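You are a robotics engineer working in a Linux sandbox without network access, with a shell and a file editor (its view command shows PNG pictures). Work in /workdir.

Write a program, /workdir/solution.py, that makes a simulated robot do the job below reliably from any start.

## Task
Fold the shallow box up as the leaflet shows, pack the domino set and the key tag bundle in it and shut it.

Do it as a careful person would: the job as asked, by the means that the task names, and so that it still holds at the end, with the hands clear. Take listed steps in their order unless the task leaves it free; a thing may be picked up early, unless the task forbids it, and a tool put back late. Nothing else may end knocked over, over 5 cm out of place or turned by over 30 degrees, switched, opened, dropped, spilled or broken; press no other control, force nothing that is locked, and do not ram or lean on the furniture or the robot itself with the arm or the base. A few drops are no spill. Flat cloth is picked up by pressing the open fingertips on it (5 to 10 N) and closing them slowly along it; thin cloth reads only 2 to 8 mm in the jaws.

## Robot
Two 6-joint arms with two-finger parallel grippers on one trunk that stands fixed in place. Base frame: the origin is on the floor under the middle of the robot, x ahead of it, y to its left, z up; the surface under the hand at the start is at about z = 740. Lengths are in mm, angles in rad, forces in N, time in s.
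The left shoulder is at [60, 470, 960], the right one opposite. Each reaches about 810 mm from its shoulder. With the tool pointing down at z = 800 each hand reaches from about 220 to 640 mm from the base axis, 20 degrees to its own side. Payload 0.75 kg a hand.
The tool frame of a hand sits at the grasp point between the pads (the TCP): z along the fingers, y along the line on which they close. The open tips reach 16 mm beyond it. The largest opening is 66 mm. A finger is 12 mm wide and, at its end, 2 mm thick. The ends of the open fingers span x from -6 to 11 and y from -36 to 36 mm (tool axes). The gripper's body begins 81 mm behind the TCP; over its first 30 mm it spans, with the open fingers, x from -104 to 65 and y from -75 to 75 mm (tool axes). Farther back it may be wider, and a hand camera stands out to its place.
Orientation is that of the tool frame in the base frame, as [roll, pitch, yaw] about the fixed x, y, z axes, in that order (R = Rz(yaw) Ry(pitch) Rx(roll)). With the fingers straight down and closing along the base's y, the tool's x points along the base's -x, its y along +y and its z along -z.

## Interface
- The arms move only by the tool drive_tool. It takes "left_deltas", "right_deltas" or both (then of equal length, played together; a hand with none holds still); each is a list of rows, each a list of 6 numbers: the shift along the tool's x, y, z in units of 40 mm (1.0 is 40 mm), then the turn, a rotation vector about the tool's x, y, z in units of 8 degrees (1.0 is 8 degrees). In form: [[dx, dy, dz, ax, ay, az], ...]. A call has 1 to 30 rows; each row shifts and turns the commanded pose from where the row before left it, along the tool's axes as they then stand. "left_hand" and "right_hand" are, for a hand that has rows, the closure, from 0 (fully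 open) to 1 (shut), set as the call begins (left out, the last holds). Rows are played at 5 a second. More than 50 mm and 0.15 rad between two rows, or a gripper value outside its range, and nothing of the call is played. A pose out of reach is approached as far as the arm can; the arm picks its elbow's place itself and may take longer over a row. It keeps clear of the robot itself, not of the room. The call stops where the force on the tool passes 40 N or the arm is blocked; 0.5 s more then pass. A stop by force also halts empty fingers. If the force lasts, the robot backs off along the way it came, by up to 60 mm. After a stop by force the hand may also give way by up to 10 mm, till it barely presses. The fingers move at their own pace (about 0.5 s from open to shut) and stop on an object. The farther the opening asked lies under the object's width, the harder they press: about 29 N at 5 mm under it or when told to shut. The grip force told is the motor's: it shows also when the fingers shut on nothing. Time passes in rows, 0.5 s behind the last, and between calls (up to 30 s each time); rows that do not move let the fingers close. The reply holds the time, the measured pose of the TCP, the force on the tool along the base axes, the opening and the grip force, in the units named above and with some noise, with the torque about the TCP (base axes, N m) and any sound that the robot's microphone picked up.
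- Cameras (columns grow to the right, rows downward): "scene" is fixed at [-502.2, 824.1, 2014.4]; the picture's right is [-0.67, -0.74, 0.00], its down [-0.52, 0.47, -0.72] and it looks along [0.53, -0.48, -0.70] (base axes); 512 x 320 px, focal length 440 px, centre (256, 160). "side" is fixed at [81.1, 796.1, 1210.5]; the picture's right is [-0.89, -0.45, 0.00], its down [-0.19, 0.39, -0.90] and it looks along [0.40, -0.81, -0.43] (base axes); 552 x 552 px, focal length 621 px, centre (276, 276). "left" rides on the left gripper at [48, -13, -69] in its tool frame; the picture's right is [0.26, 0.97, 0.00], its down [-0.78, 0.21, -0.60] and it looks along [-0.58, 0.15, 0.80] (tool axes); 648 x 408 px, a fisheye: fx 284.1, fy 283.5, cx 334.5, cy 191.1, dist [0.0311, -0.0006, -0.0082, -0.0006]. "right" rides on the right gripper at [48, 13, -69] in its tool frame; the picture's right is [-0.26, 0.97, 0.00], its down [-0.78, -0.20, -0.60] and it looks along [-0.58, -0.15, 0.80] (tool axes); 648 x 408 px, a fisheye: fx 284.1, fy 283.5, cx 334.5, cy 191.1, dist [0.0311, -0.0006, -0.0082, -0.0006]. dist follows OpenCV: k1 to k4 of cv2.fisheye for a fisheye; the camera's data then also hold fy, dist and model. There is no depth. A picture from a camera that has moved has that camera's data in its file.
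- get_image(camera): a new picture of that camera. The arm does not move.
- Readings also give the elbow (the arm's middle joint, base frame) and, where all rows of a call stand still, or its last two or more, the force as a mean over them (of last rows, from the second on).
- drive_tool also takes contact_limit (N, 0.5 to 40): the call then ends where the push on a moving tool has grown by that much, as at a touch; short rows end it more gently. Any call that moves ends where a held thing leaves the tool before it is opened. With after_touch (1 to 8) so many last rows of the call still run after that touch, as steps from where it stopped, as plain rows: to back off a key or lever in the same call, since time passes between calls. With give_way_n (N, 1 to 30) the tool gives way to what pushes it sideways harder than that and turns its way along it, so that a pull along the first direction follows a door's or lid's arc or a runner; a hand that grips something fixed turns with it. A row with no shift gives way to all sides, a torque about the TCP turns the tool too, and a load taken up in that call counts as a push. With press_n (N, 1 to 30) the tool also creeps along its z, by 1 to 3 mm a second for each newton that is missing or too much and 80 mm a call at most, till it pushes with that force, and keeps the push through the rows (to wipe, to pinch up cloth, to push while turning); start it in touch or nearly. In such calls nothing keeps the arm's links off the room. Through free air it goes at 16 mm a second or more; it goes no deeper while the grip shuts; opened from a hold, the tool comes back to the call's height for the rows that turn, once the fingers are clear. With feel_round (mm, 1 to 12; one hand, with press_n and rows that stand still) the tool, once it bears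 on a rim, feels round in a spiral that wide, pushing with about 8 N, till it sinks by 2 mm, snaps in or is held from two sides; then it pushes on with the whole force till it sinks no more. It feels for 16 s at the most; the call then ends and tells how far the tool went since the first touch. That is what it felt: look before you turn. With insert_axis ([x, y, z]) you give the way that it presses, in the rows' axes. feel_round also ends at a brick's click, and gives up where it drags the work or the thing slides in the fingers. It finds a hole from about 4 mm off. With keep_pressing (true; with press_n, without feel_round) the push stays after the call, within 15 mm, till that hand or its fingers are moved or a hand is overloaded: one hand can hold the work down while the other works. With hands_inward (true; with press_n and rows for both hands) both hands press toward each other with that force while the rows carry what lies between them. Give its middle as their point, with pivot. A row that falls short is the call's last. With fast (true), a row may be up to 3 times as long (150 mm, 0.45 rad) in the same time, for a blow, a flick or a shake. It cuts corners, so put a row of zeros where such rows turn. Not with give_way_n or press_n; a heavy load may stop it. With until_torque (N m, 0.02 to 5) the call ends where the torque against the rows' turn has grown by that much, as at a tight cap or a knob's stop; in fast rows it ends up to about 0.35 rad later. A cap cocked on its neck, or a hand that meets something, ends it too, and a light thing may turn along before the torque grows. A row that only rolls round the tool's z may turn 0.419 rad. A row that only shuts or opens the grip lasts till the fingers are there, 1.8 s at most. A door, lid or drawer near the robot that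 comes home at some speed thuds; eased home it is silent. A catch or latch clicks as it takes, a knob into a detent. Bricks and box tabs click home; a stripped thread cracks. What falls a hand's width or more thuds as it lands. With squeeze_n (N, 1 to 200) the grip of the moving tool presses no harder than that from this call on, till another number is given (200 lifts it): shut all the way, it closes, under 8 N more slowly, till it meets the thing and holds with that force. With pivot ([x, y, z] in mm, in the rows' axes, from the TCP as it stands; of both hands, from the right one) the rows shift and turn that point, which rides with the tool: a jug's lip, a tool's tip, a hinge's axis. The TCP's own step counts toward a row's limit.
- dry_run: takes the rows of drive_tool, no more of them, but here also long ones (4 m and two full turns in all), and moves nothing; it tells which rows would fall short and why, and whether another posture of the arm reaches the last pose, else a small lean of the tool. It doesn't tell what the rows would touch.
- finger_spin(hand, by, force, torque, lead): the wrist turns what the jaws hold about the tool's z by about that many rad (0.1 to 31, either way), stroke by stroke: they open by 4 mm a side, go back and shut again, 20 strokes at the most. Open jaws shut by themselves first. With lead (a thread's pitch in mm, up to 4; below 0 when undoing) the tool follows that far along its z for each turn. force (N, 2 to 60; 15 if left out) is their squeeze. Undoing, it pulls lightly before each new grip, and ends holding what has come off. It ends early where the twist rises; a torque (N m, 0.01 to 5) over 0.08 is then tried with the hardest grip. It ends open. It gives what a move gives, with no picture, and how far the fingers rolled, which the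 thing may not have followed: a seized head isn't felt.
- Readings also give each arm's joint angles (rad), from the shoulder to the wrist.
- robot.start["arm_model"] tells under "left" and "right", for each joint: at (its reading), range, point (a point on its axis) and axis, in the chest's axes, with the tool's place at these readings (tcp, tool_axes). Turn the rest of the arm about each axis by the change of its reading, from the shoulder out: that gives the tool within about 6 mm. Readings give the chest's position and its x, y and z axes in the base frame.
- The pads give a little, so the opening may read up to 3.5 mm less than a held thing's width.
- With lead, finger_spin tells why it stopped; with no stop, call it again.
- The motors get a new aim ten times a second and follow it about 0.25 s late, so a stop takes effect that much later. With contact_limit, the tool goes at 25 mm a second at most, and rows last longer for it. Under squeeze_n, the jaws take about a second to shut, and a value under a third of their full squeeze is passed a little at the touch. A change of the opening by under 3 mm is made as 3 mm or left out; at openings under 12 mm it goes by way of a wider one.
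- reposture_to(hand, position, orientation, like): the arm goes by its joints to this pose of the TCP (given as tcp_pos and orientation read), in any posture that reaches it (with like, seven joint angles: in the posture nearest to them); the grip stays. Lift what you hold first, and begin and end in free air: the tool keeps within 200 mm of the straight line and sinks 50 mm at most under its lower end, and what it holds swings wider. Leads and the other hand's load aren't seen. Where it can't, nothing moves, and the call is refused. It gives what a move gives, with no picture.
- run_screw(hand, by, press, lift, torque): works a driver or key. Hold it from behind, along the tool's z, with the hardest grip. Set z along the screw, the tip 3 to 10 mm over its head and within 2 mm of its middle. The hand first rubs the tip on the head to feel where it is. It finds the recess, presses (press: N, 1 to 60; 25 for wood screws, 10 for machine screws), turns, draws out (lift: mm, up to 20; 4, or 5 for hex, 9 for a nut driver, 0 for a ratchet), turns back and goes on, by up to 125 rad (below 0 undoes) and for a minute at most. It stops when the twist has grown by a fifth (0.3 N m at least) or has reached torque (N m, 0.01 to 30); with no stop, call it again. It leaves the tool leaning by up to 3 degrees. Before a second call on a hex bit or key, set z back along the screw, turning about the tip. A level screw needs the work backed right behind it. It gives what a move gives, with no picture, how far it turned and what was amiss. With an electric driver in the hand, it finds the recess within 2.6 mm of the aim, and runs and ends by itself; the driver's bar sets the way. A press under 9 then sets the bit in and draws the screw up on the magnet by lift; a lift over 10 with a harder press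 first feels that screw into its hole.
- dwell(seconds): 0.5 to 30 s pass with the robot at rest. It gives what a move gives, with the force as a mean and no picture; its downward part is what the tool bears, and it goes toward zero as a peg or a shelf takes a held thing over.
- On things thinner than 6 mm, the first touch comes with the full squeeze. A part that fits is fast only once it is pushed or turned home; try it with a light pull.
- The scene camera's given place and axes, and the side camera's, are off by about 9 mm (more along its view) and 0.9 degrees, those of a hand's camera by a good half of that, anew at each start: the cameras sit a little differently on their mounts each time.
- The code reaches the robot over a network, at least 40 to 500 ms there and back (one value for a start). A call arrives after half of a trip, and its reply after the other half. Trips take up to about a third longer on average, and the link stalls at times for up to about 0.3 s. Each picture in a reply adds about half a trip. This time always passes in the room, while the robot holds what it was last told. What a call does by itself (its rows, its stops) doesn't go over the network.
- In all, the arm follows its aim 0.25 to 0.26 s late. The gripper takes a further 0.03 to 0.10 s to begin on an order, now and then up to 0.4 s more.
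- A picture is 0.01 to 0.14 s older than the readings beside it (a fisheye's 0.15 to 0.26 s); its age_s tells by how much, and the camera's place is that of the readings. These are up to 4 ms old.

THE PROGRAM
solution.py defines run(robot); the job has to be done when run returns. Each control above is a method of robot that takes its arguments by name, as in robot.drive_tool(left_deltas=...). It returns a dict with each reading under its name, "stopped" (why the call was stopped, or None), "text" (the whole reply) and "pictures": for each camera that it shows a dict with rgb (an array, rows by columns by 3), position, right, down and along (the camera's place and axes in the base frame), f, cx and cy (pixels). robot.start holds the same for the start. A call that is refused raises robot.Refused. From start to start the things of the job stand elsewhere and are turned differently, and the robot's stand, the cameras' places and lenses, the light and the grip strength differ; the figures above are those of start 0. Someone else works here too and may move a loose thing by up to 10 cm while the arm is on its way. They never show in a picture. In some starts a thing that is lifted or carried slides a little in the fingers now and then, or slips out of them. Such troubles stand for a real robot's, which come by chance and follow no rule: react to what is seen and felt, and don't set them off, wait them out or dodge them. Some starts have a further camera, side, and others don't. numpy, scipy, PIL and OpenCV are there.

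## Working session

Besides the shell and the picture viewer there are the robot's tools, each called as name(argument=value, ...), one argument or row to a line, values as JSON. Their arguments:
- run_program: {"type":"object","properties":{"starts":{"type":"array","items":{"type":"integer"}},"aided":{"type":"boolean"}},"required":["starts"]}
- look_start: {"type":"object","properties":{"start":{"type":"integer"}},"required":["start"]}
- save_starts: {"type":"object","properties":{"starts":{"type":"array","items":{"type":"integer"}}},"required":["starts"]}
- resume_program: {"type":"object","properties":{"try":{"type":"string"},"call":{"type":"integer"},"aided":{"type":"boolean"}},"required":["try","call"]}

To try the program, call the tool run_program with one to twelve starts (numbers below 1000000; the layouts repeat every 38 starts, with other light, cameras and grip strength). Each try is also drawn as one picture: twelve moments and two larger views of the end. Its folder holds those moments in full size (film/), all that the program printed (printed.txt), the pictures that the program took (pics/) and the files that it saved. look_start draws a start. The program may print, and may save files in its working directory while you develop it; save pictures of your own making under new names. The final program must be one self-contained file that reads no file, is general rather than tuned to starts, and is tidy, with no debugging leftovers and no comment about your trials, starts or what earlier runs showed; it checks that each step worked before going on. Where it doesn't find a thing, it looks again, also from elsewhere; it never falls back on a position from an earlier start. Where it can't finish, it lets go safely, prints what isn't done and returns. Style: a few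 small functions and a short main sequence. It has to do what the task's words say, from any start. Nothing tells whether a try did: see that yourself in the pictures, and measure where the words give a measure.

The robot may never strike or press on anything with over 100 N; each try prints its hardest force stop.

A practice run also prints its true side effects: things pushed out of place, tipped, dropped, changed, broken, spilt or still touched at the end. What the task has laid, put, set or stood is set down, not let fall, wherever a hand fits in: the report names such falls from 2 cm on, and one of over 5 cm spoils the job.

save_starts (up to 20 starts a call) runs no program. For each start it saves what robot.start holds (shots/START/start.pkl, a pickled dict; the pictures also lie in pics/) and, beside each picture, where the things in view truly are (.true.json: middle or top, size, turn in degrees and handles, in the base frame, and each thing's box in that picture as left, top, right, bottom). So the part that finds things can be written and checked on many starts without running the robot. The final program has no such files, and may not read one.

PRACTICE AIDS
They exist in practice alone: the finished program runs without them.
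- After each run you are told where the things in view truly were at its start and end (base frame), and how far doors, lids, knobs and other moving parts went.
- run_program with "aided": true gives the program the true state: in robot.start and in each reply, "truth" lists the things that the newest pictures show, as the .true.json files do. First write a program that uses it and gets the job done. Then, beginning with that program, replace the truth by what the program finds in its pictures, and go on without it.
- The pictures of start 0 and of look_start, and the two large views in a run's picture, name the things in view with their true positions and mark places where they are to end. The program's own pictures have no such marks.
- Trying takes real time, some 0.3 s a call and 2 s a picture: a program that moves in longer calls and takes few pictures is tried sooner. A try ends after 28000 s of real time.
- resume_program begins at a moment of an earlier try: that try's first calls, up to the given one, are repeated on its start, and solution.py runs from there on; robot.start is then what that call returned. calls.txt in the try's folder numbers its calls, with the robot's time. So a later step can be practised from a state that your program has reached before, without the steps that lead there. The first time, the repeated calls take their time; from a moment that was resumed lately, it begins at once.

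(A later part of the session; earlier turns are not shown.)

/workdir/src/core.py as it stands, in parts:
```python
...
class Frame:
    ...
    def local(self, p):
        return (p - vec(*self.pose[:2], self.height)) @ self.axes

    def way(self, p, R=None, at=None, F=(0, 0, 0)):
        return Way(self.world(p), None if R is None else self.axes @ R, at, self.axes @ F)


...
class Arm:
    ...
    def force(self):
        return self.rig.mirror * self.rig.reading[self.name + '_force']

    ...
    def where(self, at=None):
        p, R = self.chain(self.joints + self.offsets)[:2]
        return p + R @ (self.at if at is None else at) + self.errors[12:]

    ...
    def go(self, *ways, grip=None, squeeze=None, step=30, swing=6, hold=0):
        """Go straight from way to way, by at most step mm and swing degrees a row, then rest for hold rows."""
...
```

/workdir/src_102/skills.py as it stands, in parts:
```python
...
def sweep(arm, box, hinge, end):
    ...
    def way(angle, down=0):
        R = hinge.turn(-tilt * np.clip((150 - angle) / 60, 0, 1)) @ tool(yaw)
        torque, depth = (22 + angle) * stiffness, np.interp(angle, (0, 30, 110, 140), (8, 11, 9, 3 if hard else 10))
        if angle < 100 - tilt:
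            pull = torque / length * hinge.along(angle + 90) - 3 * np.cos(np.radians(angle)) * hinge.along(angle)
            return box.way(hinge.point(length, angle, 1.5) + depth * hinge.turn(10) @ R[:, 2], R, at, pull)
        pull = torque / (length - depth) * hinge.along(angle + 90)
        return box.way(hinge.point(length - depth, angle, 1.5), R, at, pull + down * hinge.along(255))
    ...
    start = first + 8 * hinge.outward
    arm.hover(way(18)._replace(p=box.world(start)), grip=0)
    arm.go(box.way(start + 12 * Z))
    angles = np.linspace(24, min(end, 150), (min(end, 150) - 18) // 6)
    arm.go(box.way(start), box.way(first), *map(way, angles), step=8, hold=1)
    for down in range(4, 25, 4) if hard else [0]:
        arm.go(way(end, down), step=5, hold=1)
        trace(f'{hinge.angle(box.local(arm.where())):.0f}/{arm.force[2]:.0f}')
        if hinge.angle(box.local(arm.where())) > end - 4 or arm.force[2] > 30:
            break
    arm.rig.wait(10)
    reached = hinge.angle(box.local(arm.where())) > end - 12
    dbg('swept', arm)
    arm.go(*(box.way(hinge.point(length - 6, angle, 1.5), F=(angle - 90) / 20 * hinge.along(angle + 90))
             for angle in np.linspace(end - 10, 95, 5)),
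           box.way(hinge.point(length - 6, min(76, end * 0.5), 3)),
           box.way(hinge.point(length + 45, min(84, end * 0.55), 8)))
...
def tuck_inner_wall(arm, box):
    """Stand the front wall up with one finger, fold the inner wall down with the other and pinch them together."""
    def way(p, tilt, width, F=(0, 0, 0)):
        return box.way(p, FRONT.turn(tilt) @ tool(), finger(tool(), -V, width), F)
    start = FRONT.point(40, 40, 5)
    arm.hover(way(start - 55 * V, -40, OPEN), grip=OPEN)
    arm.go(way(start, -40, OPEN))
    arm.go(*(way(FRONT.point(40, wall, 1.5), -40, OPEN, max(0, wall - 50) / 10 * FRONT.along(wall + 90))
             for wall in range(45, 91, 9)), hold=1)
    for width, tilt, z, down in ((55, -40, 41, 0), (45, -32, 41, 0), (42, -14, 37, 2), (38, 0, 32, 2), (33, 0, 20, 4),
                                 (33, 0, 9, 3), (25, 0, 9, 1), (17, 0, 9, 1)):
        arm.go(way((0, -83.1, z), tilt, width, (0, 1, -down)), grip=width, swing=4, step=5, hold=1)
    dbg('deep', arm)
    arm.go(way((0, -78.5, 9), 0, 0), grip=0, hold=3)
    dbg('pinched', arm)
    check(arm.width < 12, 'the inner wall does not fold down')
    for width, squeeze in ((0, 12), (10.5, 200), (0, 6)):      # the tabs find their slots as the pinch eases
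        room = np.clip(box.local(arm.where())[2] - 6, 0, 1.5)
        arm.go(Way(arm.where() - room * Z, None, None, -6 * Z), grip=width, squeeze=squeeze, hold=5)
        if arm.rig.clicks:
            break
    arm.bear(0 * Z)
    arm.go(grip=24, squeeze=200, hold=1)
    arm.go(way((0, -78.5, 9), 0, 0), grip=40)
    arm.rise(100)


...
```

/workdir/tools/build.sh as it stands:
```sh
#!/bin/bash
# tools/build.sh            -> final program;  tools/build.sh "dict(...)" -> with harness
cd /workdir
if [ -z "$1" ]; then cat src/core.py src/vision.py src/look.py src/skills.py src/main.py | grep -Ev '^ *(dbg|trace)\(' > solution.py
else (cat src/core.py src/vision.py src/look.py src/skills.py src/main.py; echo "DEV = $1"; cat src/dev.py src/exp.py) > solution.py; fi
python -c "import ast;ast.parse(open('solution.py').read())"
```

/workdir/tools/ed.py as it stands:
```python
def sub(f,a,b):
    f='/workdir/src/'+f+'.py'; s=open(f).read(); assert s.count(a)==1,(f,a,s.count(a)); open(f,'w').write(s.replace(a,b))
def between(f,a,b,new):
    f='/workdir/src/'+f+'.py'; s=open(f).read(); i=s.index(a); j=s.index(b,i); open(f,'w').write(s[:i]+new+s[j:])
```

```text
truly, at the start (base frame, mm): shallow box middle [452.0, -153.0, 741.0], turned 15.0 degrees; domino set middle [411.0, -473.0, 753.0], turned -146.0 degrees; shallow box inside top [451.0, -151.0, 743.0], turned 15.0 degrees; key tag bundle middle [492.0, 309.0, 752.0], turned 12.0 degrees; shallow box left lid wing middle [310.0, 28.0, 741.0], turned to 0.0 degrees (shut 90.0, open 0.0); shallow box left front ear middle [381.0, -283.0, 741.0], turned to -0.0 degrees (shut 90.0, open 0.0); shallow box left back ear middle [327.0, -76.0, 741.0], turned to 0.0 degrees (shut 90.0, open 0.0); shallow box lid middle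 [399.0, 48.0, 741.0], turned to 0.0 degrees (shut 90.0, open 0.0); shallow box front wall middle [479.0, -256.0, 741.0], turned to -0.0 degrees (shut 90.0, open 0.0); shallow box wall top middle [486.0, -284.0, 741.0], turned to -0.0 degrees (shut 90.0, open 0.0); shallow box left side middle [353.0, -179.0, 741.0], turned to -0.0 degrees (shut 90.0, open 0.0); shallow box inner wall middle [493.0, -311.0, 741.0], turned to 0.0 degrees (shut 90.0, open 0.0); shallow box lid flap middle [375.0, 142.0, 741.0], turned to 0.0 degrees (shut 90.0, open 0.0); shallow box back wall middle [425.0, -50.0, 741.0], turned to -0.0 degrees (shut 90.0, open 0.0); shallow box right lid wing middle [486.0, 75.0, 741.0], turned to 0.0 degrees (shut 90.0, open 0.0); shallow box right front ear middle [577.0, -231.0, 741.0], turned to -0.0 degrees (shut 90.0, open 0.0)
truly, at the end (base frame, mm): shallow box middle [412.0, -19.0, 741.0], turned -2.0 degrees; domino set middle [413.0, -44.0, 756.0], turned 179.0 degrees; shallow box inside top [412.0, -17.0, 743.0], turned -2.0 degrees; key tag bundle middle [413.0, 13.0, 755.0], turned -1.0 degrees; shallow box wall top middle [410.0, -98.0, 792.0], turned to 87.1 degrees (shut 90.0, open 0.0); shallow box front wall middle [410.0, -101.0, 767.0], turned to 89.4 degrees (shut 90.0, open 0.0); shallow box inner wall middle [410.0, -94.0, 767.0], turned to 92.0 degrees (shut 90.0, open 0.0); shallow box lid flap middle [410.0, -89.0, 765.0], turned to 85.8 degrees (shut 90.0, open 0.0); shallow box right front ear middle [457.0, -99.0, 766.0], turned to 89.6 degrees (shut 90.0, open 0.0); shallow box left back ear middle [366.0, 60.0, 767.0], turned to 91.3 degrees (shut 90.0, open 0.0); shallow box back wall middle [415.0, 63.0, 767.0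], turned to 88.0 degrees (shut 90.0, open 0.0); shallow box right back ear middle [463.0, 57.0, 766.0], turned to 91.0 degrees (shut 90.0, open 0.0)
truly, parts that move: shallow box left lid wing turns from 90 (shut) to 0 (open) degrees: 0 at the start, 0 to 159.8 on the way, 95 at the end; shallow box left front ear turns from 90 (shut) to 0 (open) degrees: -0 at the start, -78 to 145.3 on the way, 89.6 at the end; shallow box left back ear turns from 90 (shut) to 0 (open) degrees: 0 at the start, -78 to 172 on the way, 91.3 at the end; shallow box lid turns from 90 (shut) to 0 (open) degrees: 0 at the start, -0.2 to 94 on the way, 94 at the end; shallow box front wall turns from 90 (shut) to 0 (open) degrees: -0 at the start, -0.1 to 90.6 on the way, 89.4 at the end; shallow box wall top turns from 90 (shut) to 0 (open) degrees: -0 at the start, -0 to 97.5 on the way, 87.1 at the end; shallow box left side turns from 90 (shut) to 0 (open) degrees: -0 at the start, -0 to 160.7 on the way, 89.6 at the end; shallow box inner wall turns from 90 (shut) to 0 (open) degrees: 0 at the start, -0.4 to 110.1 on the way, 92 at the end
923 at [412.8 -17.7 -1.3] back=88 lid=90 | d[-1.8 -0.9 0.5] lid94
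ALL DONE
real 2122

start 2020: the program ran to its end; ended at 1253 s after 999 calls; force stops 0; side effects: none; picture: runs/103_start2020/film.png
truly, at the start (base frame, mm): shallow box middle [488.0, -3.0, 741.0], turned 8.0 degrees; domino set middle [556.0, -305.0, 753.0], turned -32.0 degrees; shallow box inside top [488.0, -1.0, 743.0], turned 8.0 degrees; key tag bundle middle [474.0, 393.0, 752.0], turned 135.0 degrees; shallow box left lid wing middle [366.0, 193.0, 741.0], turned to 0.0 degrees (shut 90.0, open 0.0); shallow box left back ear middle [372.0, 88.0, 741.0], turned to 0.0 degrees (shut 90.0, open 0.0); shallow box lid middle [457.0, 203.0, 741.0], turned to 0.0 degrees (shut 90.0, open 0.0); shallow box back wall middle [472.0, 103.0, 741.0], turned to -0.0 degrees (shut 90.0, open 0.0); shallow box lid flap middle [443.0, 299.0, 741.0], turned to 0.0 degrees (shut 90.0, open 0.0); shallow box right lid wing middle [547.0, 220.0, 741.0], turned to 0.0 degrees (shut 90.0, open 0.0); shallow box left side middle [387.0, -18.0, 741.0], turned to -0.0 degrees (shut 90.0, open 0.0); shallow box right back ear middle [573.0, 118.0, 741.0], turned to 0.0 degrees (shut 90.0, open 0.0); shallow box left front ear middle [403.0, -124.0, 741.0], turned to -0.0 degrees (shut 90.0, open 0.0); shallow box right side middle [589.0, 12.0, 741.0], turned to -0.0 degrees (shut 90.0, open 0.0); shallow box front wall middle [504.0, -108.0, 741.0], turned to -0.0 degrees (shut 90.0, open 0.0); shallow box wall top middle [508.0, -136.0, 741.0], turned to -0.0 degrees (shut 90.0, open 0.0)
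truly, at the end (base frame, mm): shallow box middle [411.0, -24.0, 741.0], turned -2.0 degrees; domino set middle [411.0, -48.0, 756.0], turned -2.0 degrees; shallow box inside top [411.0, -23.0, 743.0], turned -2.0 degrees; key tag bundle middle [410.0, 10.0, 755.0], turned 178.0 degrees; shallow box wall top middle [408.0, -103.0, 792.0], turned to 87.3 degrees (shut 90.0, open 0.0); shallow box front wall middle [408.0, -106.0, 767.0], turned to 89.4 degrees (shut 90.0, open 0.0); shallow box inner wall middle [408.0, -99.0, 767.0], turned to 91.8 degrees (shut 90.0, open 0.0); shallow box lid flap middle [408.0, -95.0, 768.0], turned to 86.4 degrees (shut 90.0, open 0.0); shallow box left back ear middle [365.0, 55.0, 767.0], turned to 91.5 degrees (shut 90.0, open 0.0); shallow box back wall middle [414.0, 58.0, 767.0], turned to 87.7 degrees (shut 90.0, open 0.0); shallow box right back ear middle [462.0, 51.0, 766.0], turned to 91.7 degrees (shut 90.0, open 0.0); shallow box left side middle [334.0, -22.0, 767.0], turned to 89.5 degrees (shut 90.0, open 0.0)
truly, parts that move: shallow box left lid wing turns from 90 (shut) to 0 (open) degrees: 0 at the start, 0 to 165.7 on the way, 98.6 at the end; shallow box left back ear turns from 90 (shut) to 0 (open) degrees: 0 at the start, -77.3 to 172 on the way, 91.5 at the end; shallow box lid turns from 90 (shut) to 0 (open) degrees: 0 at the start, -0.2 to 93.3 on the way, 93.3 at the end; shallow box back wall turns from 90 (shut) to 0 (open) degrees: -0 at the start, -0.1 to 90.9 on the way, 87.7 at the end; shallow box lid flap turns from 90 (shut) to 0 (open) degrees: 0 at the start, 0 to 113.9 on the way, 86.4 at the end; shallow box right lid wing turns from 90 (shut) to 0 (open) degrees: 0 at the start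, 0 to 165.2 on the way, 98.3 at the end; shallow box left side turns from 90 (shut) to 0 (open) degrees: -0 at the start, -0 to 160.5 on the way, 89.5 at the end; shallow box right back ear turns from 90 (shut) to 0 (open) degrees: 0 at the start, -78.8 to 172 on the way, 91.7 at the end
998 at [407.5 -20.3 -1.5] back=87 lid=91 | d[-1.4 -0.7 -0.4] LF86 lid93
ALL DONE
real 2083

start 2021: the program ran to its end; ended at 1168 s after 933 calls; force stops 0; side effects: none; picture: runs/103_start2021/film.png
truly, at the start (base frame, mm): shallow box middle [368.0, -83.0, 741.0], turned -13.0 degrees; domino set middle [639.0, -301.0, 753.0], turned -30.0 degrees; shallow box inside top [368.0, -82.0, 743.0], turned -13.0 degrees; key tag bundle middle [349.0, 271.0, 752.0], turned 25.0 degrees; shallow box lid middle [414.0, 120.0, 741.0], turned to 0.0 degrees (shut 90.0, open 0.0); shallow box left lid wing middle [326.0, 143.0, 741.0], turned to 0.0 degrees (shut 90.0, open 0.0); shallow box lid flap middle [436.0, 214.0, 741.0], turned to 0.0 degrees (shut 90.0, open 0.0); shallow box back wall middle [392.0, 21.0, 741.0], turned to -0.0 degrees (shut 90.0, open 0.0); shallow box right lid wing middle [504.0, 102.0, 741.0], turned to 0.0 degrees (shut 90.0, open 0.0); shallow box right front ear middle [443.0, -211.0, 741.0], turned to -0.0 degrees (shut 90.0, open 0.0); shallow box left back ear middle [293.0, 43.0, 741.0], turned to 0.0 degrees (shut 90.0, open 0.0); shallow box right back ear middle [491.0, -2.0, 741.0], turned to 0.0 degrees (shut 90.0, open 0.0); shallow box inner wall middle [332.0, -242.0, 741.0], turned to 0.0 degrees (shut 90.0, open 0.0); shallow box wall top middle [338.0, -215.0, 741.0], turned to -0.0 degrees (shut 90.0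, open 0.0); shallow box front wall middle [344.0, -187.0, 741.0], turned to -0.0 degrees (shut 90.0, open 0.0); shallow box right side middle [467.0, -106.0, 741.0], turned to -0.0 degrees (shut 90.0, open 0.0)
truly, at the end (base frame, mm): shallow box middle [412.0, -20.0, 741.0], turned 1.0 degrees; domino set middle [410.0, -45.0, 756.0], turned 1.0 degrees; shallow box inside top [412.0, -18.0, 743.0], turned 1.0 degrees; key tag bundle middle [414.0, 14.0, 755.0], turned 0.0 degrees; shallow box wall top middle [413.0, -98.0, 792.0], turned to 87.3 degrees (shut 90.0, open 0.0); shallow box front wall middle [413.0, -101.0, 767.0], turned to 89.4 degrees (shut 90.0, open 0.0); shallow box inner wall middle [413.0, -94.0, 767.0], turned to 91.9 degrees (shut 90.0, open 0.0); shallow box lid flap middle [413.0, -90.0, 765.0], turned to 85.4 degrees (shut 90.0, open 0.0); shallow box left back ear middle [362.0, 57.0, 767.0], turned to 91.3 degrees (shut 90.0, open 0.0); shallow box back wall middle [410.0, 63.0, 767.0], turned to 87.8 degrees (shut 90.0, open 0.0); shallow box right back ear middle [459.0, 59.0, 767.0], turned to 91.4 degrees (shut 90.0, open 0.0); shallow box left side middle [335.0, -21.0, 767.0], turned to 89.7 degrees (shut 90.0, open 0.0)
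truly, parts that move: shallow box lid turns from 90 (shut) to 0 (open) degrees: 0 at the start, -0.4 to 94.4 on the way, 94.4 at the end; shallow box left lid wing turns from 90 (shut) to 0 (open) degrees: 0 at the start, 0 to 159.4 on the way, 94.9 at the end; shallow box lid flap turns from 90 (shut) to 0 (open) degrees: 0 at the start, 0 to 111.6 on the way, 85.4 at the end; shallow box back wall turns from 90 (shut) to 0 (open) degrees: -0 at the start, -0.1 to 90.9 on the way, 87.8 at the end; shallow box right lid wing turns from 90 (shut) to 0 (open) degrees: 0 at the start, 0 to 161.1 on the way, 96.2 at the end; shallow box right front ear turns from 90 (shut) to 0 (open) degrees: -0 at the start, -78.9 to 147 on the way, 89.6 at the end; shallow box left back ear turns from 90 (shut) to 0 (open) degrees: 0 at the start, -77 to 172 on the way, 91.3 at the end; shallow box right back ear turns from 90 (shut) to 0 (open) degrees: 0 at the start, -78.9 to 172 on the way, 91.4 at the end
932 at [412.1 -20.8 0.8] back=87 lid=91 | d[-1.6 -1.3 -0.2] lid94
ALL DONE
real 1959

start 2022: the program ran to its end; ended at 610 s after 462 calls; force stops 0; side effects: none; picture: runs/103_start2022/film.png
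truly, at the start (base frame, mm): shallow box middle [400.0, -129.0, 741.0], turned 21.0 degrees; domino set middle [395.0, -466.0, 753.0], turned 86.0 degrees; shallow box inside top [399.0, -128.0, 743.0], turned 21.0 degrees; key tag bundle middle [574.0, 262.0, 752.0], turned -58.0 degrees; shallow box inner wall middle [457.0, -282.0, 741.0], turned to -0.0 degrees (shut 90.0, open 0.0); shallow box left lid wing middle [239.0, 36.0, 741.0], turned to 0.0 degrees (shut 90.0, open 0.0); shallow box lid middle [326.0, 66.0, 741.0], turned to -0.0 degrees (shut 90.0, open 0.0); shallow box left front ear middle [343.0, -266.0, 741.0], turned to -0.0 degrees (shut 90.0, open 0.0); shallow box wall top middle [447.0, -256.0, 741.0], turned to -0.0 degrees (shut 90.0, open 0.0); shallow box back wall middle [362.0, -29.0, 741.0], turned to -0.0 degrees (shut 90.0, open 0.0); shallow box left back ear middle [267.0, -66.0, 741.0], turned to 0.0 degrees (shut 90.0, open 0.0); shallow box front wall middle [437.0, -229.0, 741.0], turned to -0.0 degrees (shut 90.0, open 0.0); shallow box lid flap middle [292.0, 156.0, 741.0], turned to 0.0 degrees (shut 90.0, open 0.0); shallow box right lid wing middle [410.0, 101.0, 741.0], turned to 0.0 degrees (shut 90.0, open 0.0); shallow box right back ear middle [457.0, 6.0, 741.0], turned to 0.0 degrees (shut 90.0, open 0.0); shallow box left side middle [304.0, -165.0, 741.0], turned to 0.0 degrees (shut 90.0, open 0.0)
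truly, at the end (base frame, mm): shallow box middle [413.0, -89.0, 742.0], turned -2.0 degrees; domino set middle [395.0, -466.0, 753.0], turned 86.0 degrees; shallow box inside top [413.0, -88.0, 743.0], turned -2.0 degrees; key tag bundle middle [440.0, 432.0, 752.0], turned 1.0 degrees; shallow box inner wall middle [408.0, -251.0, 751.0], turned to 21.2 degrees (shut 90.0, open 0.0); shallow box left front ear middle [310.0, -194.0, 752.0], turned to 0.0 degrees (shut 90.0, open 0.0); shallow box wall top middle [409.0, -225.0, 742.0], turned to 0.6 degrees (shut 90.0, open 0.0); shallow box lid flap middle [422.0, 216.0, 742.0], turned to 0.1 degrees (shut 90.0, open 0.0); shallow box front wall middle [409.0, -196.0, 742.0], turned to 0.1 degrees (shut 90.0, open 0.0); shallow box right front ear middle [509.0, -191.0, 764.0], turned to -44.7 degrees (shut 90.0, open 0.0); shallow box left lid wing middle [328.0, 125.0, 742.0], turned to 0.0 degrees (shut 90.0, open 0.0); shallow box lid middle [419.0, 119.0, 742.0], turned to -0.0 degrees (shut 90.0, open 0.0); shallow box left side middle [313.0, -86.0, 752.0], turned to 24.6 degrees (shut 90.0, open 0.0); shallow box right side middle [492.0, -92.0, 767.0], turned to 84.5 degrees (shut 90.0, open 0.0); shallow box right lid wing middle [510.0, 119.0, 742.0], turned to 0.0 degrees (shut 90.0, open 0.0)
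truly, parts that move: shallow box inner wall turns from 90 (shut) to 0 (open) degrees: -0 at the start, -0 to 45.3 on the way, 21.2 at the end; shallow box left lid wing turns from 90 (shut) to 0 (open) degrees: 0 at the start, 0 to 0.1 on the way, 0 at the end; shallow box lid turns from 90 (shut) to 0 (open) degrees: -0 at the start, -0.1 to -0 on the way, -0 at the end; shallow box left front ear turns from 90 (shut) to 0 (open) degrees: -0 at the start, -0 to -0 on the way, 0 at the end; shallow box wall top turns from 90 (shut) to 0 (open) degrees: -0 at the start, -0 to 7.8 on the way, 0.6 at the end; shallow box back wall turns from 90 (shut) to 0 (open) degrees: -0 at the start, -0 to 0.1 on the way, 0 at the end; shallow box left back ear turns from 90 (shut) to 0 (open) degrees: 0 at the start, 0 to 0 on the way, 0 at the end; shallow box front wall turns from 90 (shut) to 0 (open) degrees: -0 at the start, -0.1 to 0.1 on the way, 0.1 at the end
FAILED 461 the flap does not stay up
462 failed r[-86,-309,249] e[2,1,-1] F[2,0,0] w66 l[-114,487,250] e[3,-2,0] F[2,0,1] w0  RFE-45
real 994

start 2023: the program ran to its end; ended at 1348 s after 985 calls; force stops 0; side effects: none; picture: runs/103_start2023/film.png
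truly, at the start (base frame, mm): shallow box middle [395.0, 96.0, 741.0], turned -148.0 degrees; domino set middle [441.0, -310.0, 753.0], turned -174.0 degrees; shallow box inside top [396.0, 94.0, 743.0], turned -148.0 degrees; key tag bundle middle [579.0, 340.0, 752.0], turned 68.0 degrees; shallow box right back ear middle [365.0, -48.0, 741.0], turned to 0.0 degrees (shut 90.0, open 0.0); shallow box right lid wing middle [429.0, -132.0, 741.0], turned to 0.0 degrees (shut 90.0, open 0.0); shallow box right side middle [308.0, 42.0, 741.0], turned to -0.0 degrees (shut 90.0, open 0.0); shallow box back wall middle [451.0, 5.0, 741.0], turned to -0.0 degrees (shut 90.0, open 0.0); shallow box lid middle [505.0, -81.0, 741.0], turned to 0.0 degrees (shut 90.0, open 0.0); shallow box lid flap middle [555.0, -164.0, 741.0], turned to 0.0 degrees (shut 90.0, open 0.0); shallow box right front ear middle [252.0, 134.0, 741.0], turned to -0.0 degrees (shut 90.0, open 0.0); shallow box left back ear middle [537.0, 59.0, 741.0], turned to 0.0 degrees (shut 90.0, open 0.0); shallow box left lid wing middle [584.0, -36.0, 741.0], turned to 0.0 degrees (shut 90.0, open 0.0); shallow box left side middle [481.0, 149.0, 741.0], turned to -0.0 degrees (shut 90.0, open 0.0); shallow box front wall middle [339.0, 187.0, 741.0], turned to -0.0 degrees (shut 90.0, open 0.0); shallow box wall top middle [324.0, 211.0, 741.0], turned to -0.0 degrees (shut 90.0, open 0.0)
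truly, at the end (base frame, mm): shallow box middle [416.0, 13.0, 741.0], turned -177.0 degrees; shallow box inside top [416.0, 11.0, 743.0], turned -177.0 degrees; shallow box wall top middle [412.0, 92.0, 792.0], turned to 87.9 degrees (shut 90.0, open 0.0); shallow box front wall middle [411.0, 95.0, 767.0], turned to 89.4 degrees (shut 90.0, open 0.0); shallow box inner wall middle [412.0, 88.0, 767.0], turned to 91.3 degrees (shut 90.0, open 0.0); shallow box lid flap middle [412.0, 83.0, 766.0], turned to 86.4 degrees (shut 90.0, open 0.0); shallow box right back ear middle [371.0, -67.0, 767.0], turned to 91.2 degrees (shut 90.0, open 0.0); shallow box back wall middle [420.0, -69.0, 767.0], turned to 88.2 degrees (shut 90.0, open 0.0)
truly, parts that move: shallow box right back ear turns from 90 (shut) to 0 (open) degrees: 0 at the start, -78.3 to 172 on the way, 91.2 at the end; shallow box right lid wing turns from 90 (shut) to 0 (open) degrees: 0 at the start, 0 to 165.9 on the way, 98.8 at the end; shallow box right side turns from 90 (shut) to 0 (open) degrees: -0 at the start, -0 to 160.8 on the way, 89.5 at the end; shallow box back wall turns from 90 (shut) to 0 (open) degrees: -0 at the start, -0.1 to 90.9 on the way, 88.2 at the end; shallow box lid turns from 90 (shut) to 0 (open) degrees: 0 at the start, -0.4 to 93.5 on the way, 93.5 at the end; shallow box lid flap turns from 90 (shut) to 0 (open) degrees: 0 at the start, 0 to 111.8 on the way, 86.4 at the end; shallow box right front ear turns from 90 (shut) to 0 (open) degrees: -0 at the start, -78.3 to 146.3 on the way, 89.6 at the end; shallow box left back ear turns from 90 (shut) to 0 (open) degrees: 0 at the start, -78.9 to 172 on the way, 91.4 at the end
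984 at [413 -15.1 -2.8] back=88 lid=90 | d[-1.6 -1.2 -0.1] LF86 lid94
ALL DONE
real 2168

start 2024: the program ran to its end; ended at 1198 s after 948 calls; force stops 1, the hardest at 40 N; side effects: none; picture: runs/103_start2024/film.png
truly, at the start (base frame, mm): shallow box middle [455.0, -137.0, 741.0], turned 3.0 degrees; domino set middle [467.0, -433.0, 753.0], turned -119.0 degrees; shallow box inside top [455.0, -135.0, 743.0], turned 3.0 degrees; key tag bundle middle [423.0, 266.0, 752.0], turned 46.0 degrees; shallow box left front ear middle [360.0, -250.0, 741.0], turned to -0.0 degrees (shut 90.0, open 0.0); shallow box inner wall middle [465.0, -300.0, 741.0], turned to 0.0 degrees (shut 90.0, open 0.0); shallow box wall top middle [463.0, -272.0, 741.0], turned to -0.0 degrees (shut 90.0, open 0.0); shallow box front wall middle [461.0, -243.0, 741.0], turned to -0.0 degrees (shut 90.0, open 0.0); shallow box left side middle [354.0, -143.0, 741.0], turned to -0.0 degrees (shut 90.0, open 0.0); shallow box left lid wing middle [352.0, 69.0, 741.0], turned to 0.0 degrees (shut 90.0, open 0.0); shallow box left back ear middle [348.0, -37.0, 741.0], turned to 0.0 degrees (shut 90.0, open 0.0); shallow box lid middle [443.0, 71.0, 741.0], turned to 0.0 degrees (shut 90.0, open 0.0); shallow box back wall middle [449.0, -30.0, 741.0], turned to -0.0 degrees (shut 90.0, open 0.0); shallow box right front ear middle [563.0, -238.0, 741.0], turned to -0.0 degrees (shut 90.0, open 0.0); shallow box lid flap middle [438.0, 168.0, 741.0], turned to 0.0 degrees (shut 90.0, open 0.0); shallow box right lid wing middle [534.0, 80.0, 741.0], turned to 0.0 degrees (shut 90.0, open 0.0)
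truly, at the end (base frame, mm): shallow box middle [412.0, -25.0, 741.0], turned 1.0 degrees; domino set middle [411.0, -50.0, 756.0], turned -179.0 degrees; shallow box inside top [411.0, -23.0, 743.0], turned 1.0 degrees; key tag bundle middle [409.0, 10.0, 755.0], turned 1.0 degrees; shallow box wall top middle [413.0, -103.0, 792.0], turned to 87.7 degrees (shut 90.0, open 0.0); shallow box front wall middle [413.0, -107.0, 767.0], turned to 89.4 degrees (shut 90.0, open 0.0); shallow box inner wall middle [413.0, -99.0, 767.0], turned to 91.5 degrees (shut 90.0, open 0.0); shallow box lid flap middle [413.0, -95.0, 766.0], turned to 85.5 degrees (shut 90.0, open 0.0); shallow box right front ear middle [460.0, -102.0, 766.0], turned to 89.6 degrees (shut 90.0, open 0.0); shallow box left back ear middle [362.0, 52.0, 767.0], turned to 91.5 degrees (shut 90.0, open 0.0); shallow box back wall middle [410.0, 58.0, 767.0], turned to 87.8 degrees (shut 90.0, open 0.0); shallow box right back ear middle [459.0, 53.0, 766.0], turned to 91.7 degrees (shut 90.0, open 0.0); shallow box left side middle [335.0, -26.0, 767.0], turned to 89.6 degrees (shut 90.0, open 0.0); shallow box left lid wing middle [342.0, -21.0, 770.0], turned to 97.2 degrees (shut 90.0, open 0.0)
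truly, parts that move: shallow box left front ear turns from 90 (shut) to 0 (open) degrees: -0 at the start, -77.7 to 148.2 on the way, 89.6 at the end; shallow box inner wall turns from 90 (shut) to 0 (open) degrees: 0 at the start, -0.1 to 109.2 on the way, 91.5 at the end; shallow box wall top turns from 90 (shut) to 0 (open) degrees: -0 at the start, -0 to 97.7 on the way, 87.7 at the end; shallow box front wall turns from 90 (shut) to 0 (open) degrees: -0 at the start, -0.1 to 90.7 on the way, 89.4 at the end; shallow box left side turns from 90 (shut) to 0 (open) degrees: -0 at the start, -0 to 160.6 on the way, 89.6 at the end; shallow box left lid wing turns from 90 (shut) to 0 (open) degrees: 0 at the start, 0 to 163.3 on the way, 97.2 at the end; shallow box left back ear turns from 90 (shut) to 0 (open) degrees: 0 at the start, -77.6 to 172 on the way, 91.5 at the end; shallow box lid turns from 90 (shut) to 0 (open) degrees: 0 at the start, -0.3 to 94.2 on the way, 94.2 at the end
947 at [406.8 -23 1] back=84 lid=92 | d[-2 -0.7 -0.4] lid94
ALL DONE
real 1996
```

```bash
cd /workdir; awk '/== 5 /,0' runs/103_start2022/out.txt | cut -c1-150 | head -14; echo; for d in runs/103_*; do echo ${d#runs/103_start} $(awk '/== 5 /,/== 7 /' $d/out.txt | grep -oE "swept r[^ ]* e[^ ]* F[^ ]*|[RL]S[0-9]+|^([0-9]+/[0-9]+ )+" | tr '\n' ' ' | sed 's/swept r//g' | cut -c1-170); done; grep -h "RETRY" runs/103_*/out.txt | sed 's/^[0-9]* RETRY //; s/ [rl]\[.*//' | cut -c1-70 | sort | uniq -c
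```

```text
== 5 raise_flap s+ 290
151/18 162/13 313 swept r[29,-53,17] e[-3,5,0] F[4,0,14] w0  RBE-79 RFE-79 RS161
319 at [409.9 -93.8 -2.1] s+=88 fe+=-45 be+=-45 | d[0.9 0.4 0.6] RBE-45 RS87
raise_flap: the flap does not stay up
320 RETRY the flap does not stay up r[-59,-51,136] e[1,1,-4] F[1,2,-1] w66 l[0,63,2] e[-1,2,0] F[2,-2,24] w0  
163/10 347 swept r[28,-52,18] e[-4,6,1] F[2,1,12] w0  RBE-77 RFE-77 RS160
353 at [409.9 -94.7 -2] s+=84 fe+=-46 be+=-45 | d[1 -0.5 0.8] RBE-45 RS84
raise_flap: the flap does not stay up
354 RETRY the flap does not stay up r[-60,-49,136] e[1,1,-4] F[2,2,-1] w66 l[0,63,2] e[0,1,-1] F[2,-2,24] w0  
163/10 381 swept r[28,-52,17] e[-4,6,0] F[2,1,12] w0  RBE-77 RS160
387 at [408.9 -93.8 -1.8] s+=86 fe+=-45 be+=-45 | d[-0.1 0.4 0.9] RBE-45 RS85
raise_flap: the flap does not stay up
388 RETRY the flap does not stay up r[-59,-50,137] e[0,1,-3] F[1,2,-1] w66 l[0,63,2] e[-2,2,-1] F[1,-3,24] w0  
163/11 415 swept r[28,-53,17] e[-4,5,0] F[1,0,13] w0  RBE-77 RS160

1007 149/17 159/12 161/15 [32,-53,17] e[0,5,1] F[7,2,16] RS161 RS96 160/14 [-31,-59,17] e[2,-1,0] F[-7,-4,12] LS160 LS95
2014 147/18 160/13 [33,-55,18] e[1,3,2] F[7,1,15] RS161 RS96 160/13 [-31,-59,18] e[1,-1,2] F[-7,-5,13] LS160 LS96
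2015 146/20 156/14 158/19 158/21 159/25 159/30 [33,-55,20] e[1,3,3] F[11,-1,30] RS162 RS97 160/20 [-32,-58,20] e[0,0,3] F[-9,-6,20] LS161 LS96
2016 151/18 161/11 [30,-55,16] e[-2,3,0] F[6,2,12] RS161 RS96 160/15 [-29,-60,17] e[3,-2,1] F[-5,-2,9] LS159 LS95
2017 147/19 159/14 [33,-55,18] e[1,3,2] F[6,0,16] RS161 RS96 160/13 [-30,-59,19] e[2,-1,2] F[-6,-4,11] LS160 LS96
2018 150/18 162/12 [31,-55,17] e[-1,3,0] F[6,1,13] RS161 RS96 159/16 [-30,-60,17] e[2,-2,0] F[-5,-3,11] LS160 LS95
2019 147/19 160/14 [33,-55,18] e[1,3,1] F[6,1,16] RS161 RS96 162/16 [-29,-61,18] e[3,-3,1] F[-6,-4,14] LS161 LS96
2020 149/19 160/16 [32,-55,17] e[0,3,0] F[6,0,15] RS161 RS96 157/18 163/15 [-31,-58,17] e[2,0,1] F[-4,1,13] LS160 LS96
2021 147/19 159/14 161/19 [33,-55,18] e[1,3,1] F[8,0,18] RS161 RS96 161/14 [-31,-60,18] e[1,-2,1] F[-7,-4,12] LS160 LS96
2022 151/18 162/13 [29,-53,17] e[-3,5,0] F[4,0,14] RS161 RS87 163/10 [28,-52,18] e[-4,6,1] F[2,1,12] RS160 RS84 163/10 [28,-52,17] e[-4,6,0] F[2,1,12] RS160 RS85 163/11 [2
2023 149/18 159/12 161/15 LS161 LS96 162/16 RS161 RS96
2024 148/19 159/13 [32,-54,18] e[0,4,1] F[6,0,15] RS161 RS96 161/13 [-31,-60,18] e[1,-2,1] F[-8,-4,13] LS161 LS96
      1 stopped in row 2 (right hand): the force on the tool passed its limit 
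      1 the domino set is not between the fingers
      2 the fingers do not pass the key tag bundle
      5 the flap does not stay up
     18 the flap slipped off the finger
      1 the key tag bundle has slipped out of the hand
      2 the key tag bundle is not between the fingers
```

```bash
cd /workdir; python - <<'E'
exec(open('tools/ed.py').read())
sub('skills','(8, 11, 9, 3 if hard else 10)','(8, 11, 9, 8 if hard else 10)')
sub('skills','> end - 4 or arm.force[2] > 30','> end - 5 or arm.force[2] > 27')
E
tools/build.sh "dict(resume=('103_start2022',290), stop=9, tries=3)"; grep -h "force on\|STOP" runs/103_start2024/out.txt | head -5; grep -B6 "force on the tool" runs/103_start2024/out.txt | cut -c1-140 | head -12
```

```text
432 STOP in row 4 (right hand): the held thing left the tool; the comma
441 STOP in row 2 (right hand): the force on the tool passed its limit 
lock_front: stopped in row 2 (right hand): the force on the tool passed its limit at 40 N (the readings are from after the stop); the commanded pose is now the measured one
442 RETRY stopped in row 2 (right hand): the force on the tool passed its limit at 40 N (the readings are from after the stop); the commanded pose is now the measured one r[-3,-81,4] e[-2,-2,-2] F[-1,-2,-1] w19 l[3,62,3] e[-1,4,0] F[0,3,5] w0  IW100 WT79
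413 rolled r[-8,-61,40] e[-8,5,-5] F[-1,0,4] w26  FW88 IW40 WT96
418 at [392.5 -70.9 -0.6] front=51 top=62 inner=19 | d[-1.4 1.4 -0] FW51 IW24 LFE88 RFE87 WT56
== 10 lock_front 418
432 STOP in row 4 (right hand): the held thing left the tool; the comma
437 deep r[-2,-81,6] e[-2,2,-3] F[2,2,-3] w21  FW89 IW81 LFE90 RFE90 WT84
439 pinched r[-1,-79,7] e[-1,0,-2] F[2,1,-2] w8  IW109 WT71
441 STOP in row 2 (right hand): the force on the tool passed its limit 
lock_front: stopped in row 2 (right hand): the force on the tool passed its limit at 40 N (the readings are from after the stop); the comman
442 RETRY stopped in row 2 (right hand): the force on the tool passed its limit at 40 N (the readings are from after the stop); the commande
```

resume_program(
  try="103_start2022",
  call=290,
  aided=true,
)

```text
start 2022: the program ran to its end; ended at 483 s after 86 calls; force stops 0; side effects: flat box is still touched; picture: runs/104_start2022/film.png
truly, at the start (base frame, mm): shallow box middle [400.0, -129.0, 741.0], turned 21.0 degrees; domino set middle [395.0, -466.0, 753.0], turned 86.0 degrees; shallow box inside top [399.0, -128.0, 743.0], turned 21.0 degrees; key tag bundle middle [574.0, 262.0, 752.0], turned -58.0 degrees; shallow box inner wall middle [457.0, -282.0, 741.0], turned to -0.0 degrees (shut 90.0, open 0.0); shallow box left lid wing middle [239.0, 36.0, 741.0], turned to 0.0 degrees (shut 90.0, open 0.0); shallow box lid middle [326.0, 66.0, 741.0], turned to -0.0 degrees (shut 90.0, open 0.0); shallow box left front ear middle [343.0, -266.0, 741.0], turned to -0.0 degrees (shut 90.0, open 0.0); shallow box wall top middle [447.0, -256.0, 741.0], turned to -0.0 degrees (shut 90.0, open 0.0); shallow box back wall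 middle [362.0, -29.0, 741.0], turned to -0.0 degrees (shut 90.0, open 0.0); shallow box left back ear middle [267.0, -66.0, 741.0], turned to 0.0 degrees (shut 90.0, open 0.0); shallow box front wall middle [437.0, -229.0, 741.0], turned to -0.0 degrees (shut 90.0, open 0.0); shallow box lid flap middle [292.0, 156.0, 741.0], turned to 0.0 degrees (shut 90.0, open 0.0); shallow box right lid wing middle [410.0, 101.0, 741.0], turned to 0.0 degrees (shut 90.0, open 0.0); shallow box right back ear middle [457.0, 6.0, 741.0], turned to 0.0 degrees (shut 90.0, open 0.0); shallow box left side middle [304.0, -165.0, 741.0], turned to 0.0 degrees (shut 90.0, open 0.0)
truly, at the end (base frame, mm): shallow box middle [413.0, -91.0, 741.0], turned -1.0 degrees; domino set middle [395.0, -466.0, 753.0], turned 86.0 degrees; shallow box inside top [413.0, -89.0, 743.0], turned -1.0 degrees; key tag bundle middle [440.0, 432.0, 752.0], turned 1.0 degrees; shallow box back wall middle [415.0, 16.0, 741.0], turned to 0.0 degrees (shut 90.0, open 0.0); shallow box right back ear middle [511.0, 5.0, 767.0], turned to -44.9 degrees (shut 90.0, open 0.0); shallow box right side middle [489.0, -93.0, 767.0], turned to 91.6 degrees (shut 90.0, open 0.0); shallow box left back ear middle [319.0, 10.0, 766.0], turned to -43.4 degrees (shut 90.0, open 0.0); shallow box left side middle [336.0, -89.0, 767.0], turned to 89.4 degrees (shut 90.0, open 0.0); shallow box left front ear middle [364.0, -169.0, 767.0], turned to 88.5 degrees (shut 90.0, open 0.0); shallow box lid middle [418.0, 117.0, 742.0], turned to -0.0 degrees (shut 90.0, open 0.0); shallow box right front ear middle [458.0, -170.0, 766.0], turned to 89.3 degrees (shut 90.0, open 0.0); shallow box right lid wing middle [509.0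, 118.0, 742.0], turned to 0.0 degrees (shut 90.0, open 0.0); shallow box left lid wing middle [327.0, 123.0, 742.0], turned to 0.0 degrees (shut 90.0, open 0.0); shallow box front wall middle [410.0, -198.0, 742.0], turned to 0.0 degrees (shut 90.0, open 0.0); shallow box wall top middle [410.0, -226.0, 742.0], turned to 0.6 degrees (shut 90.0, open 0.0)
truly, parts that move: shallow box inner wall turns from 90 (shut) to 0 (open) degrees: -0 at the start, -0 to 45.3 on the way, 21.2 at the end; shallow box left lid wing turns from 90 (shut) to 0 (open) degrees: 0 at the start, 0 to 0.1 on the way, 0 at the end; shallow box lid turns from 90 (shut) to 0 (open) degrees: -0 at the start, -0.1 to -0 on the way, -0 at the end; shallow box left front ear turns from 90 (shut) to 0 (open) degrees: -0 at the start, -76.6 to 149 on the way, 88.5 at the end; shallow box wall top turns from 90 (shut) to 0 (open) degrees: -0 at the start, -0 to 7.8 on the way, 0.6 at the end; shallow box back wall turns from 90 (shut) to 0 (open) degrees: -0 at the start, -0 to 0.1 on the way, 0 at the end; shallow box left back ear turns from 90 (shut) to 0 (open) degrees: 0 at the start, -76.5 to 0 on the way, -43.4 at the end; shallow box front wall turns from 90 (shut) to 0 (open) degrees: -0 at the start, -0.1 to -0 on the way, 0 at the end
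369 twisted r[-58,-45,22] e[1,1,0] F[3,4,-2] w2  LFE149 LS88
376 at [408.8 -93.5 -1.7] s-=90 fe-=87 | d[-0.2 0.6 0] LFE88
real 211
```

```bash
cd /workdir; head -9 runs/104_start2022/out.txt | cut -c1-140; echo; for d in runs/103_*; do echo ${d#runs/103_start} $(awk '/== 9 /,/== 11 /' $d/out.txt | grep -E "rolled|deep|pinched|tucked|pressed|click" | sed -E 's/^[0-9]+ //; s/ e\[[^ ]*//; s/ [LR]FE[0-9]+//g; s/ FW(88|89|90)//; s/heard: click, click/CC/; s/heard: click/C/; s/(rolled|pressed) r[^ ]* F[^ ]* w[0-9]+/\1/; s/r\[-?[0-9]+,/[/g; s/ F\[[^ ]*//g' | tr '\n' ' ' | cut -c1-200); done
```

```text
== 5 raise_flap s+ 290
294 at [411.1 -95.2 -1.9] | d[1.2 -1 -0.2] IW21 LS25 RS28
149/17 156/15 164/14 314 swept r[34,-53,15] e[-2,5,-1] F[7,0,16] w0  RBE-79 RFE-79 RS161
320 at [409.5 -94.1 -2.3] s+=96 fe+=-46 be+=-45 | d[1.6 0 0.4] RBE-45 RS96
== 6 raise_flap s- 320
156/21 165/13 332 swept r[-35,-60,14] e[2,-2,-1] F[-4,0,14] w0  LBE-76 LFE-77 LS160 RFE-45
338 at [409.3 -93.6 -1.9] s-=96 fe-=-44 be-=-42 | d[0.4 0.5 -0.2] LBE-43 LFE-43 LS96
== 7 fold_front_ear 1 338
347 ear r[92,-110,26] e[2,1,2] F[-1,0,5] w2  RFE-26

1007 rolled FW87 IW44 WT89 deep [-81,9] w19 IW89 WT79 pinched [-76,9] w8 IW110 WT70 tucked IW100 WT80 CC pressed IW90 WT90
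2014 rolled IW46 WT90 deep [-80,10] w19 IW88 WT80 pinched [-76,9] w8 IW110 WT70 tucked IW100 WT78 CC pressed IW90 WT89
2015 rolled IW44 LS90 WT93 deep [-81,6] w18 IW91 WT78 pinched [-77,6] w8 IW110 WT70 tucked IW100 WT79 CC pressed IW90 WT90
2016 rolled IW37 WT95 deep [-80,7] w20 IW83 WT83 pinched [-77,8] w8 IW109 WT71 CC tucked IW98 WT81 pressed IW89 WT90
2017 rolled FW87 IW46 WT89 deep [-82,7] w16 IW97 WT74 pinched [-77,7] w8 IW109 WT71 CC tucked IW99 WT80 pressed IW90 WT89
2018 rolled FW87 IW43 LS90 WT89 deep [-80,10] w20 IW80 WT85 pinched [-76,11] w8 IW109 WT71 CC tucked IW99 WT80 pressed IW89 WT90
2019 rolled IW40 WT95 deep [-83,7] w16 IW108 WT70 pinched [-77,8] w8 IW110 CC tucked IW99 WT80 pressed IW90 WT89
2020 rolled IW38 WT96 deep [-80,10] w19 IW86 WT81 pinched [-77,9] w8 IW110 WT70 CC tucked IW98 WT81 pressed IW90 WT90
2021 rolled IW44 WT90 deep [-80,6] w19 IW88 WT79 pinched [-77,7] w8 IW110 WT70 tucked IW101 WT78 CC pressed IW90 WT89
2022
2023 rolled l[-9,-60,40] w26 FW87 IW44 WT90 deep l[-1,-80,9] w20 IW84 WT82 pinched l[-1,-78,10] w8 IW109 WT71 CC tucked IW99 WT80 pressed l[2,-76,54] w0 IW89 WT90
2024 rolled IW40 WT96 deep [-81,6] w21 IW81 WT84 pinched [-79,7] w8 IW109 WT71 CC deep [-81,10] w17 IW98 WT81 pinched [-75,9] w9 tucked pressed IW90 WT89
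```

```bash
cd /workdir; python - <<'E'
exec(open('tools/ed.py').read())
sub('skills','''(33, 0, 9, 3), (25, 0, 9, 1), (17, 0, 9, 1)):''','''(33, 0, 11, 3), (25, 0, 11, 1), (17, 0, 11, 1)):''')
sub('skills','''    arm.go(way((0, -78.5, 9), 0, 0), grip=0, hold=3)''','''    arm.go(way((0, -78.5, 11), 0, 0), grip=0, hold=3)''')
sub('skills','''    arm.go(way((0, -78.5, 9), 0, 0), grip=40)''','''    arm.go(way((0, -78.5, 11), 0, 0), grip=40)''')
sub('skills','''np.clip(box.local(arm.where())[2] - 6, 0, 1.5)''','''np.clip(box.local(arm.where())[2] - 7.5, 0, 1.5)''')
E
cat > tools/locks.sh <<'E'
#!/bin/bash
for d in /workdir/runs/$1_*; do echo ${d#*start} $(awk '/== 9 /,/== 11 /' $d/out.txt | grep -E "rolled|pinched|tucked|pressed|click|RETRY" | sed -E 's/^[0-9]+ //; s/RETRY.*/RETRY/; s/ e\[[^ ]*//; s/ [LR]FE[0-9]+//g; s/ FW(87|88|89|90)//; s/heard: click, click/CC/; s/heard: click/C/; s/(rolled|pressed) [rl][^ ]* F[^ ]* w[0-9]+/\1/; s/[rl]\[-?[0-9]+,/[/g; s/ F\[[^ ]*//g' | tr '\n' ' ' | cut -c1-200); done
E
cat > tools/retries.sh <<'E'
#!/bin/bash
for d in /workdir/runs/$1_*; do echo ${d#*start} $(awk '/^== /{s=$2} /RETRY/{t=$0; sub(/^[0-9]+ RETRY /,"",t); sub(/ [rl]\[.*/,"",t); sub(/the flap slipped off the finger/,"pop",t); printf "[%s %s] ", s, substr(t,1,55)} /FAILED|ALL DONE|Error|thud|REFUSED|SHORT/{printf "%s ", substr($0,1,50)}' $d/out.txt); done
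E
chmod +x tools/*.sh; tools/build.sh "dict(tries=6)"; tools/retries.sh 103
```

```text
1007 [2 pop] [11 pop] [12 pop] [13 pop] ALL DONE
2014 [2 pop] [11 pop] [13 pop] ALL DONE
2015 [2 pop] [13 pop] [20 the fingers do not pass the key tag bundle] ALL DONE
2016 [20 the key tag bundle has slipped out of the hand] ALL DONE
2017 [2 pop] [11 pop] [12 pop] [19 the domino set is not between the fingers] ALL DONE
2018 [2 pop] [3 pop] [4 pop] [13 pop] [20 the key tag bundle is not between the fingers] ALL DONE
2019 ALL DONE
2020 [1 the fingers do not pass the key tag bundle] [4 pop] ALL DONE
2021 [1 the key tag bundle is not between the fingers] ALL DONE
2022 [5 the flap does not stay up] [5 the flap does not stay up] [5 the flap does not stay up] [5 the flap does not stay up] [5 the flap does not stay up] FAILED 461 the flap does not stay up
2023 [12 pop] ALL DONE
2024 [10 stopped in row 2 (right hand): the force on the tool pa] ALL DONE
```

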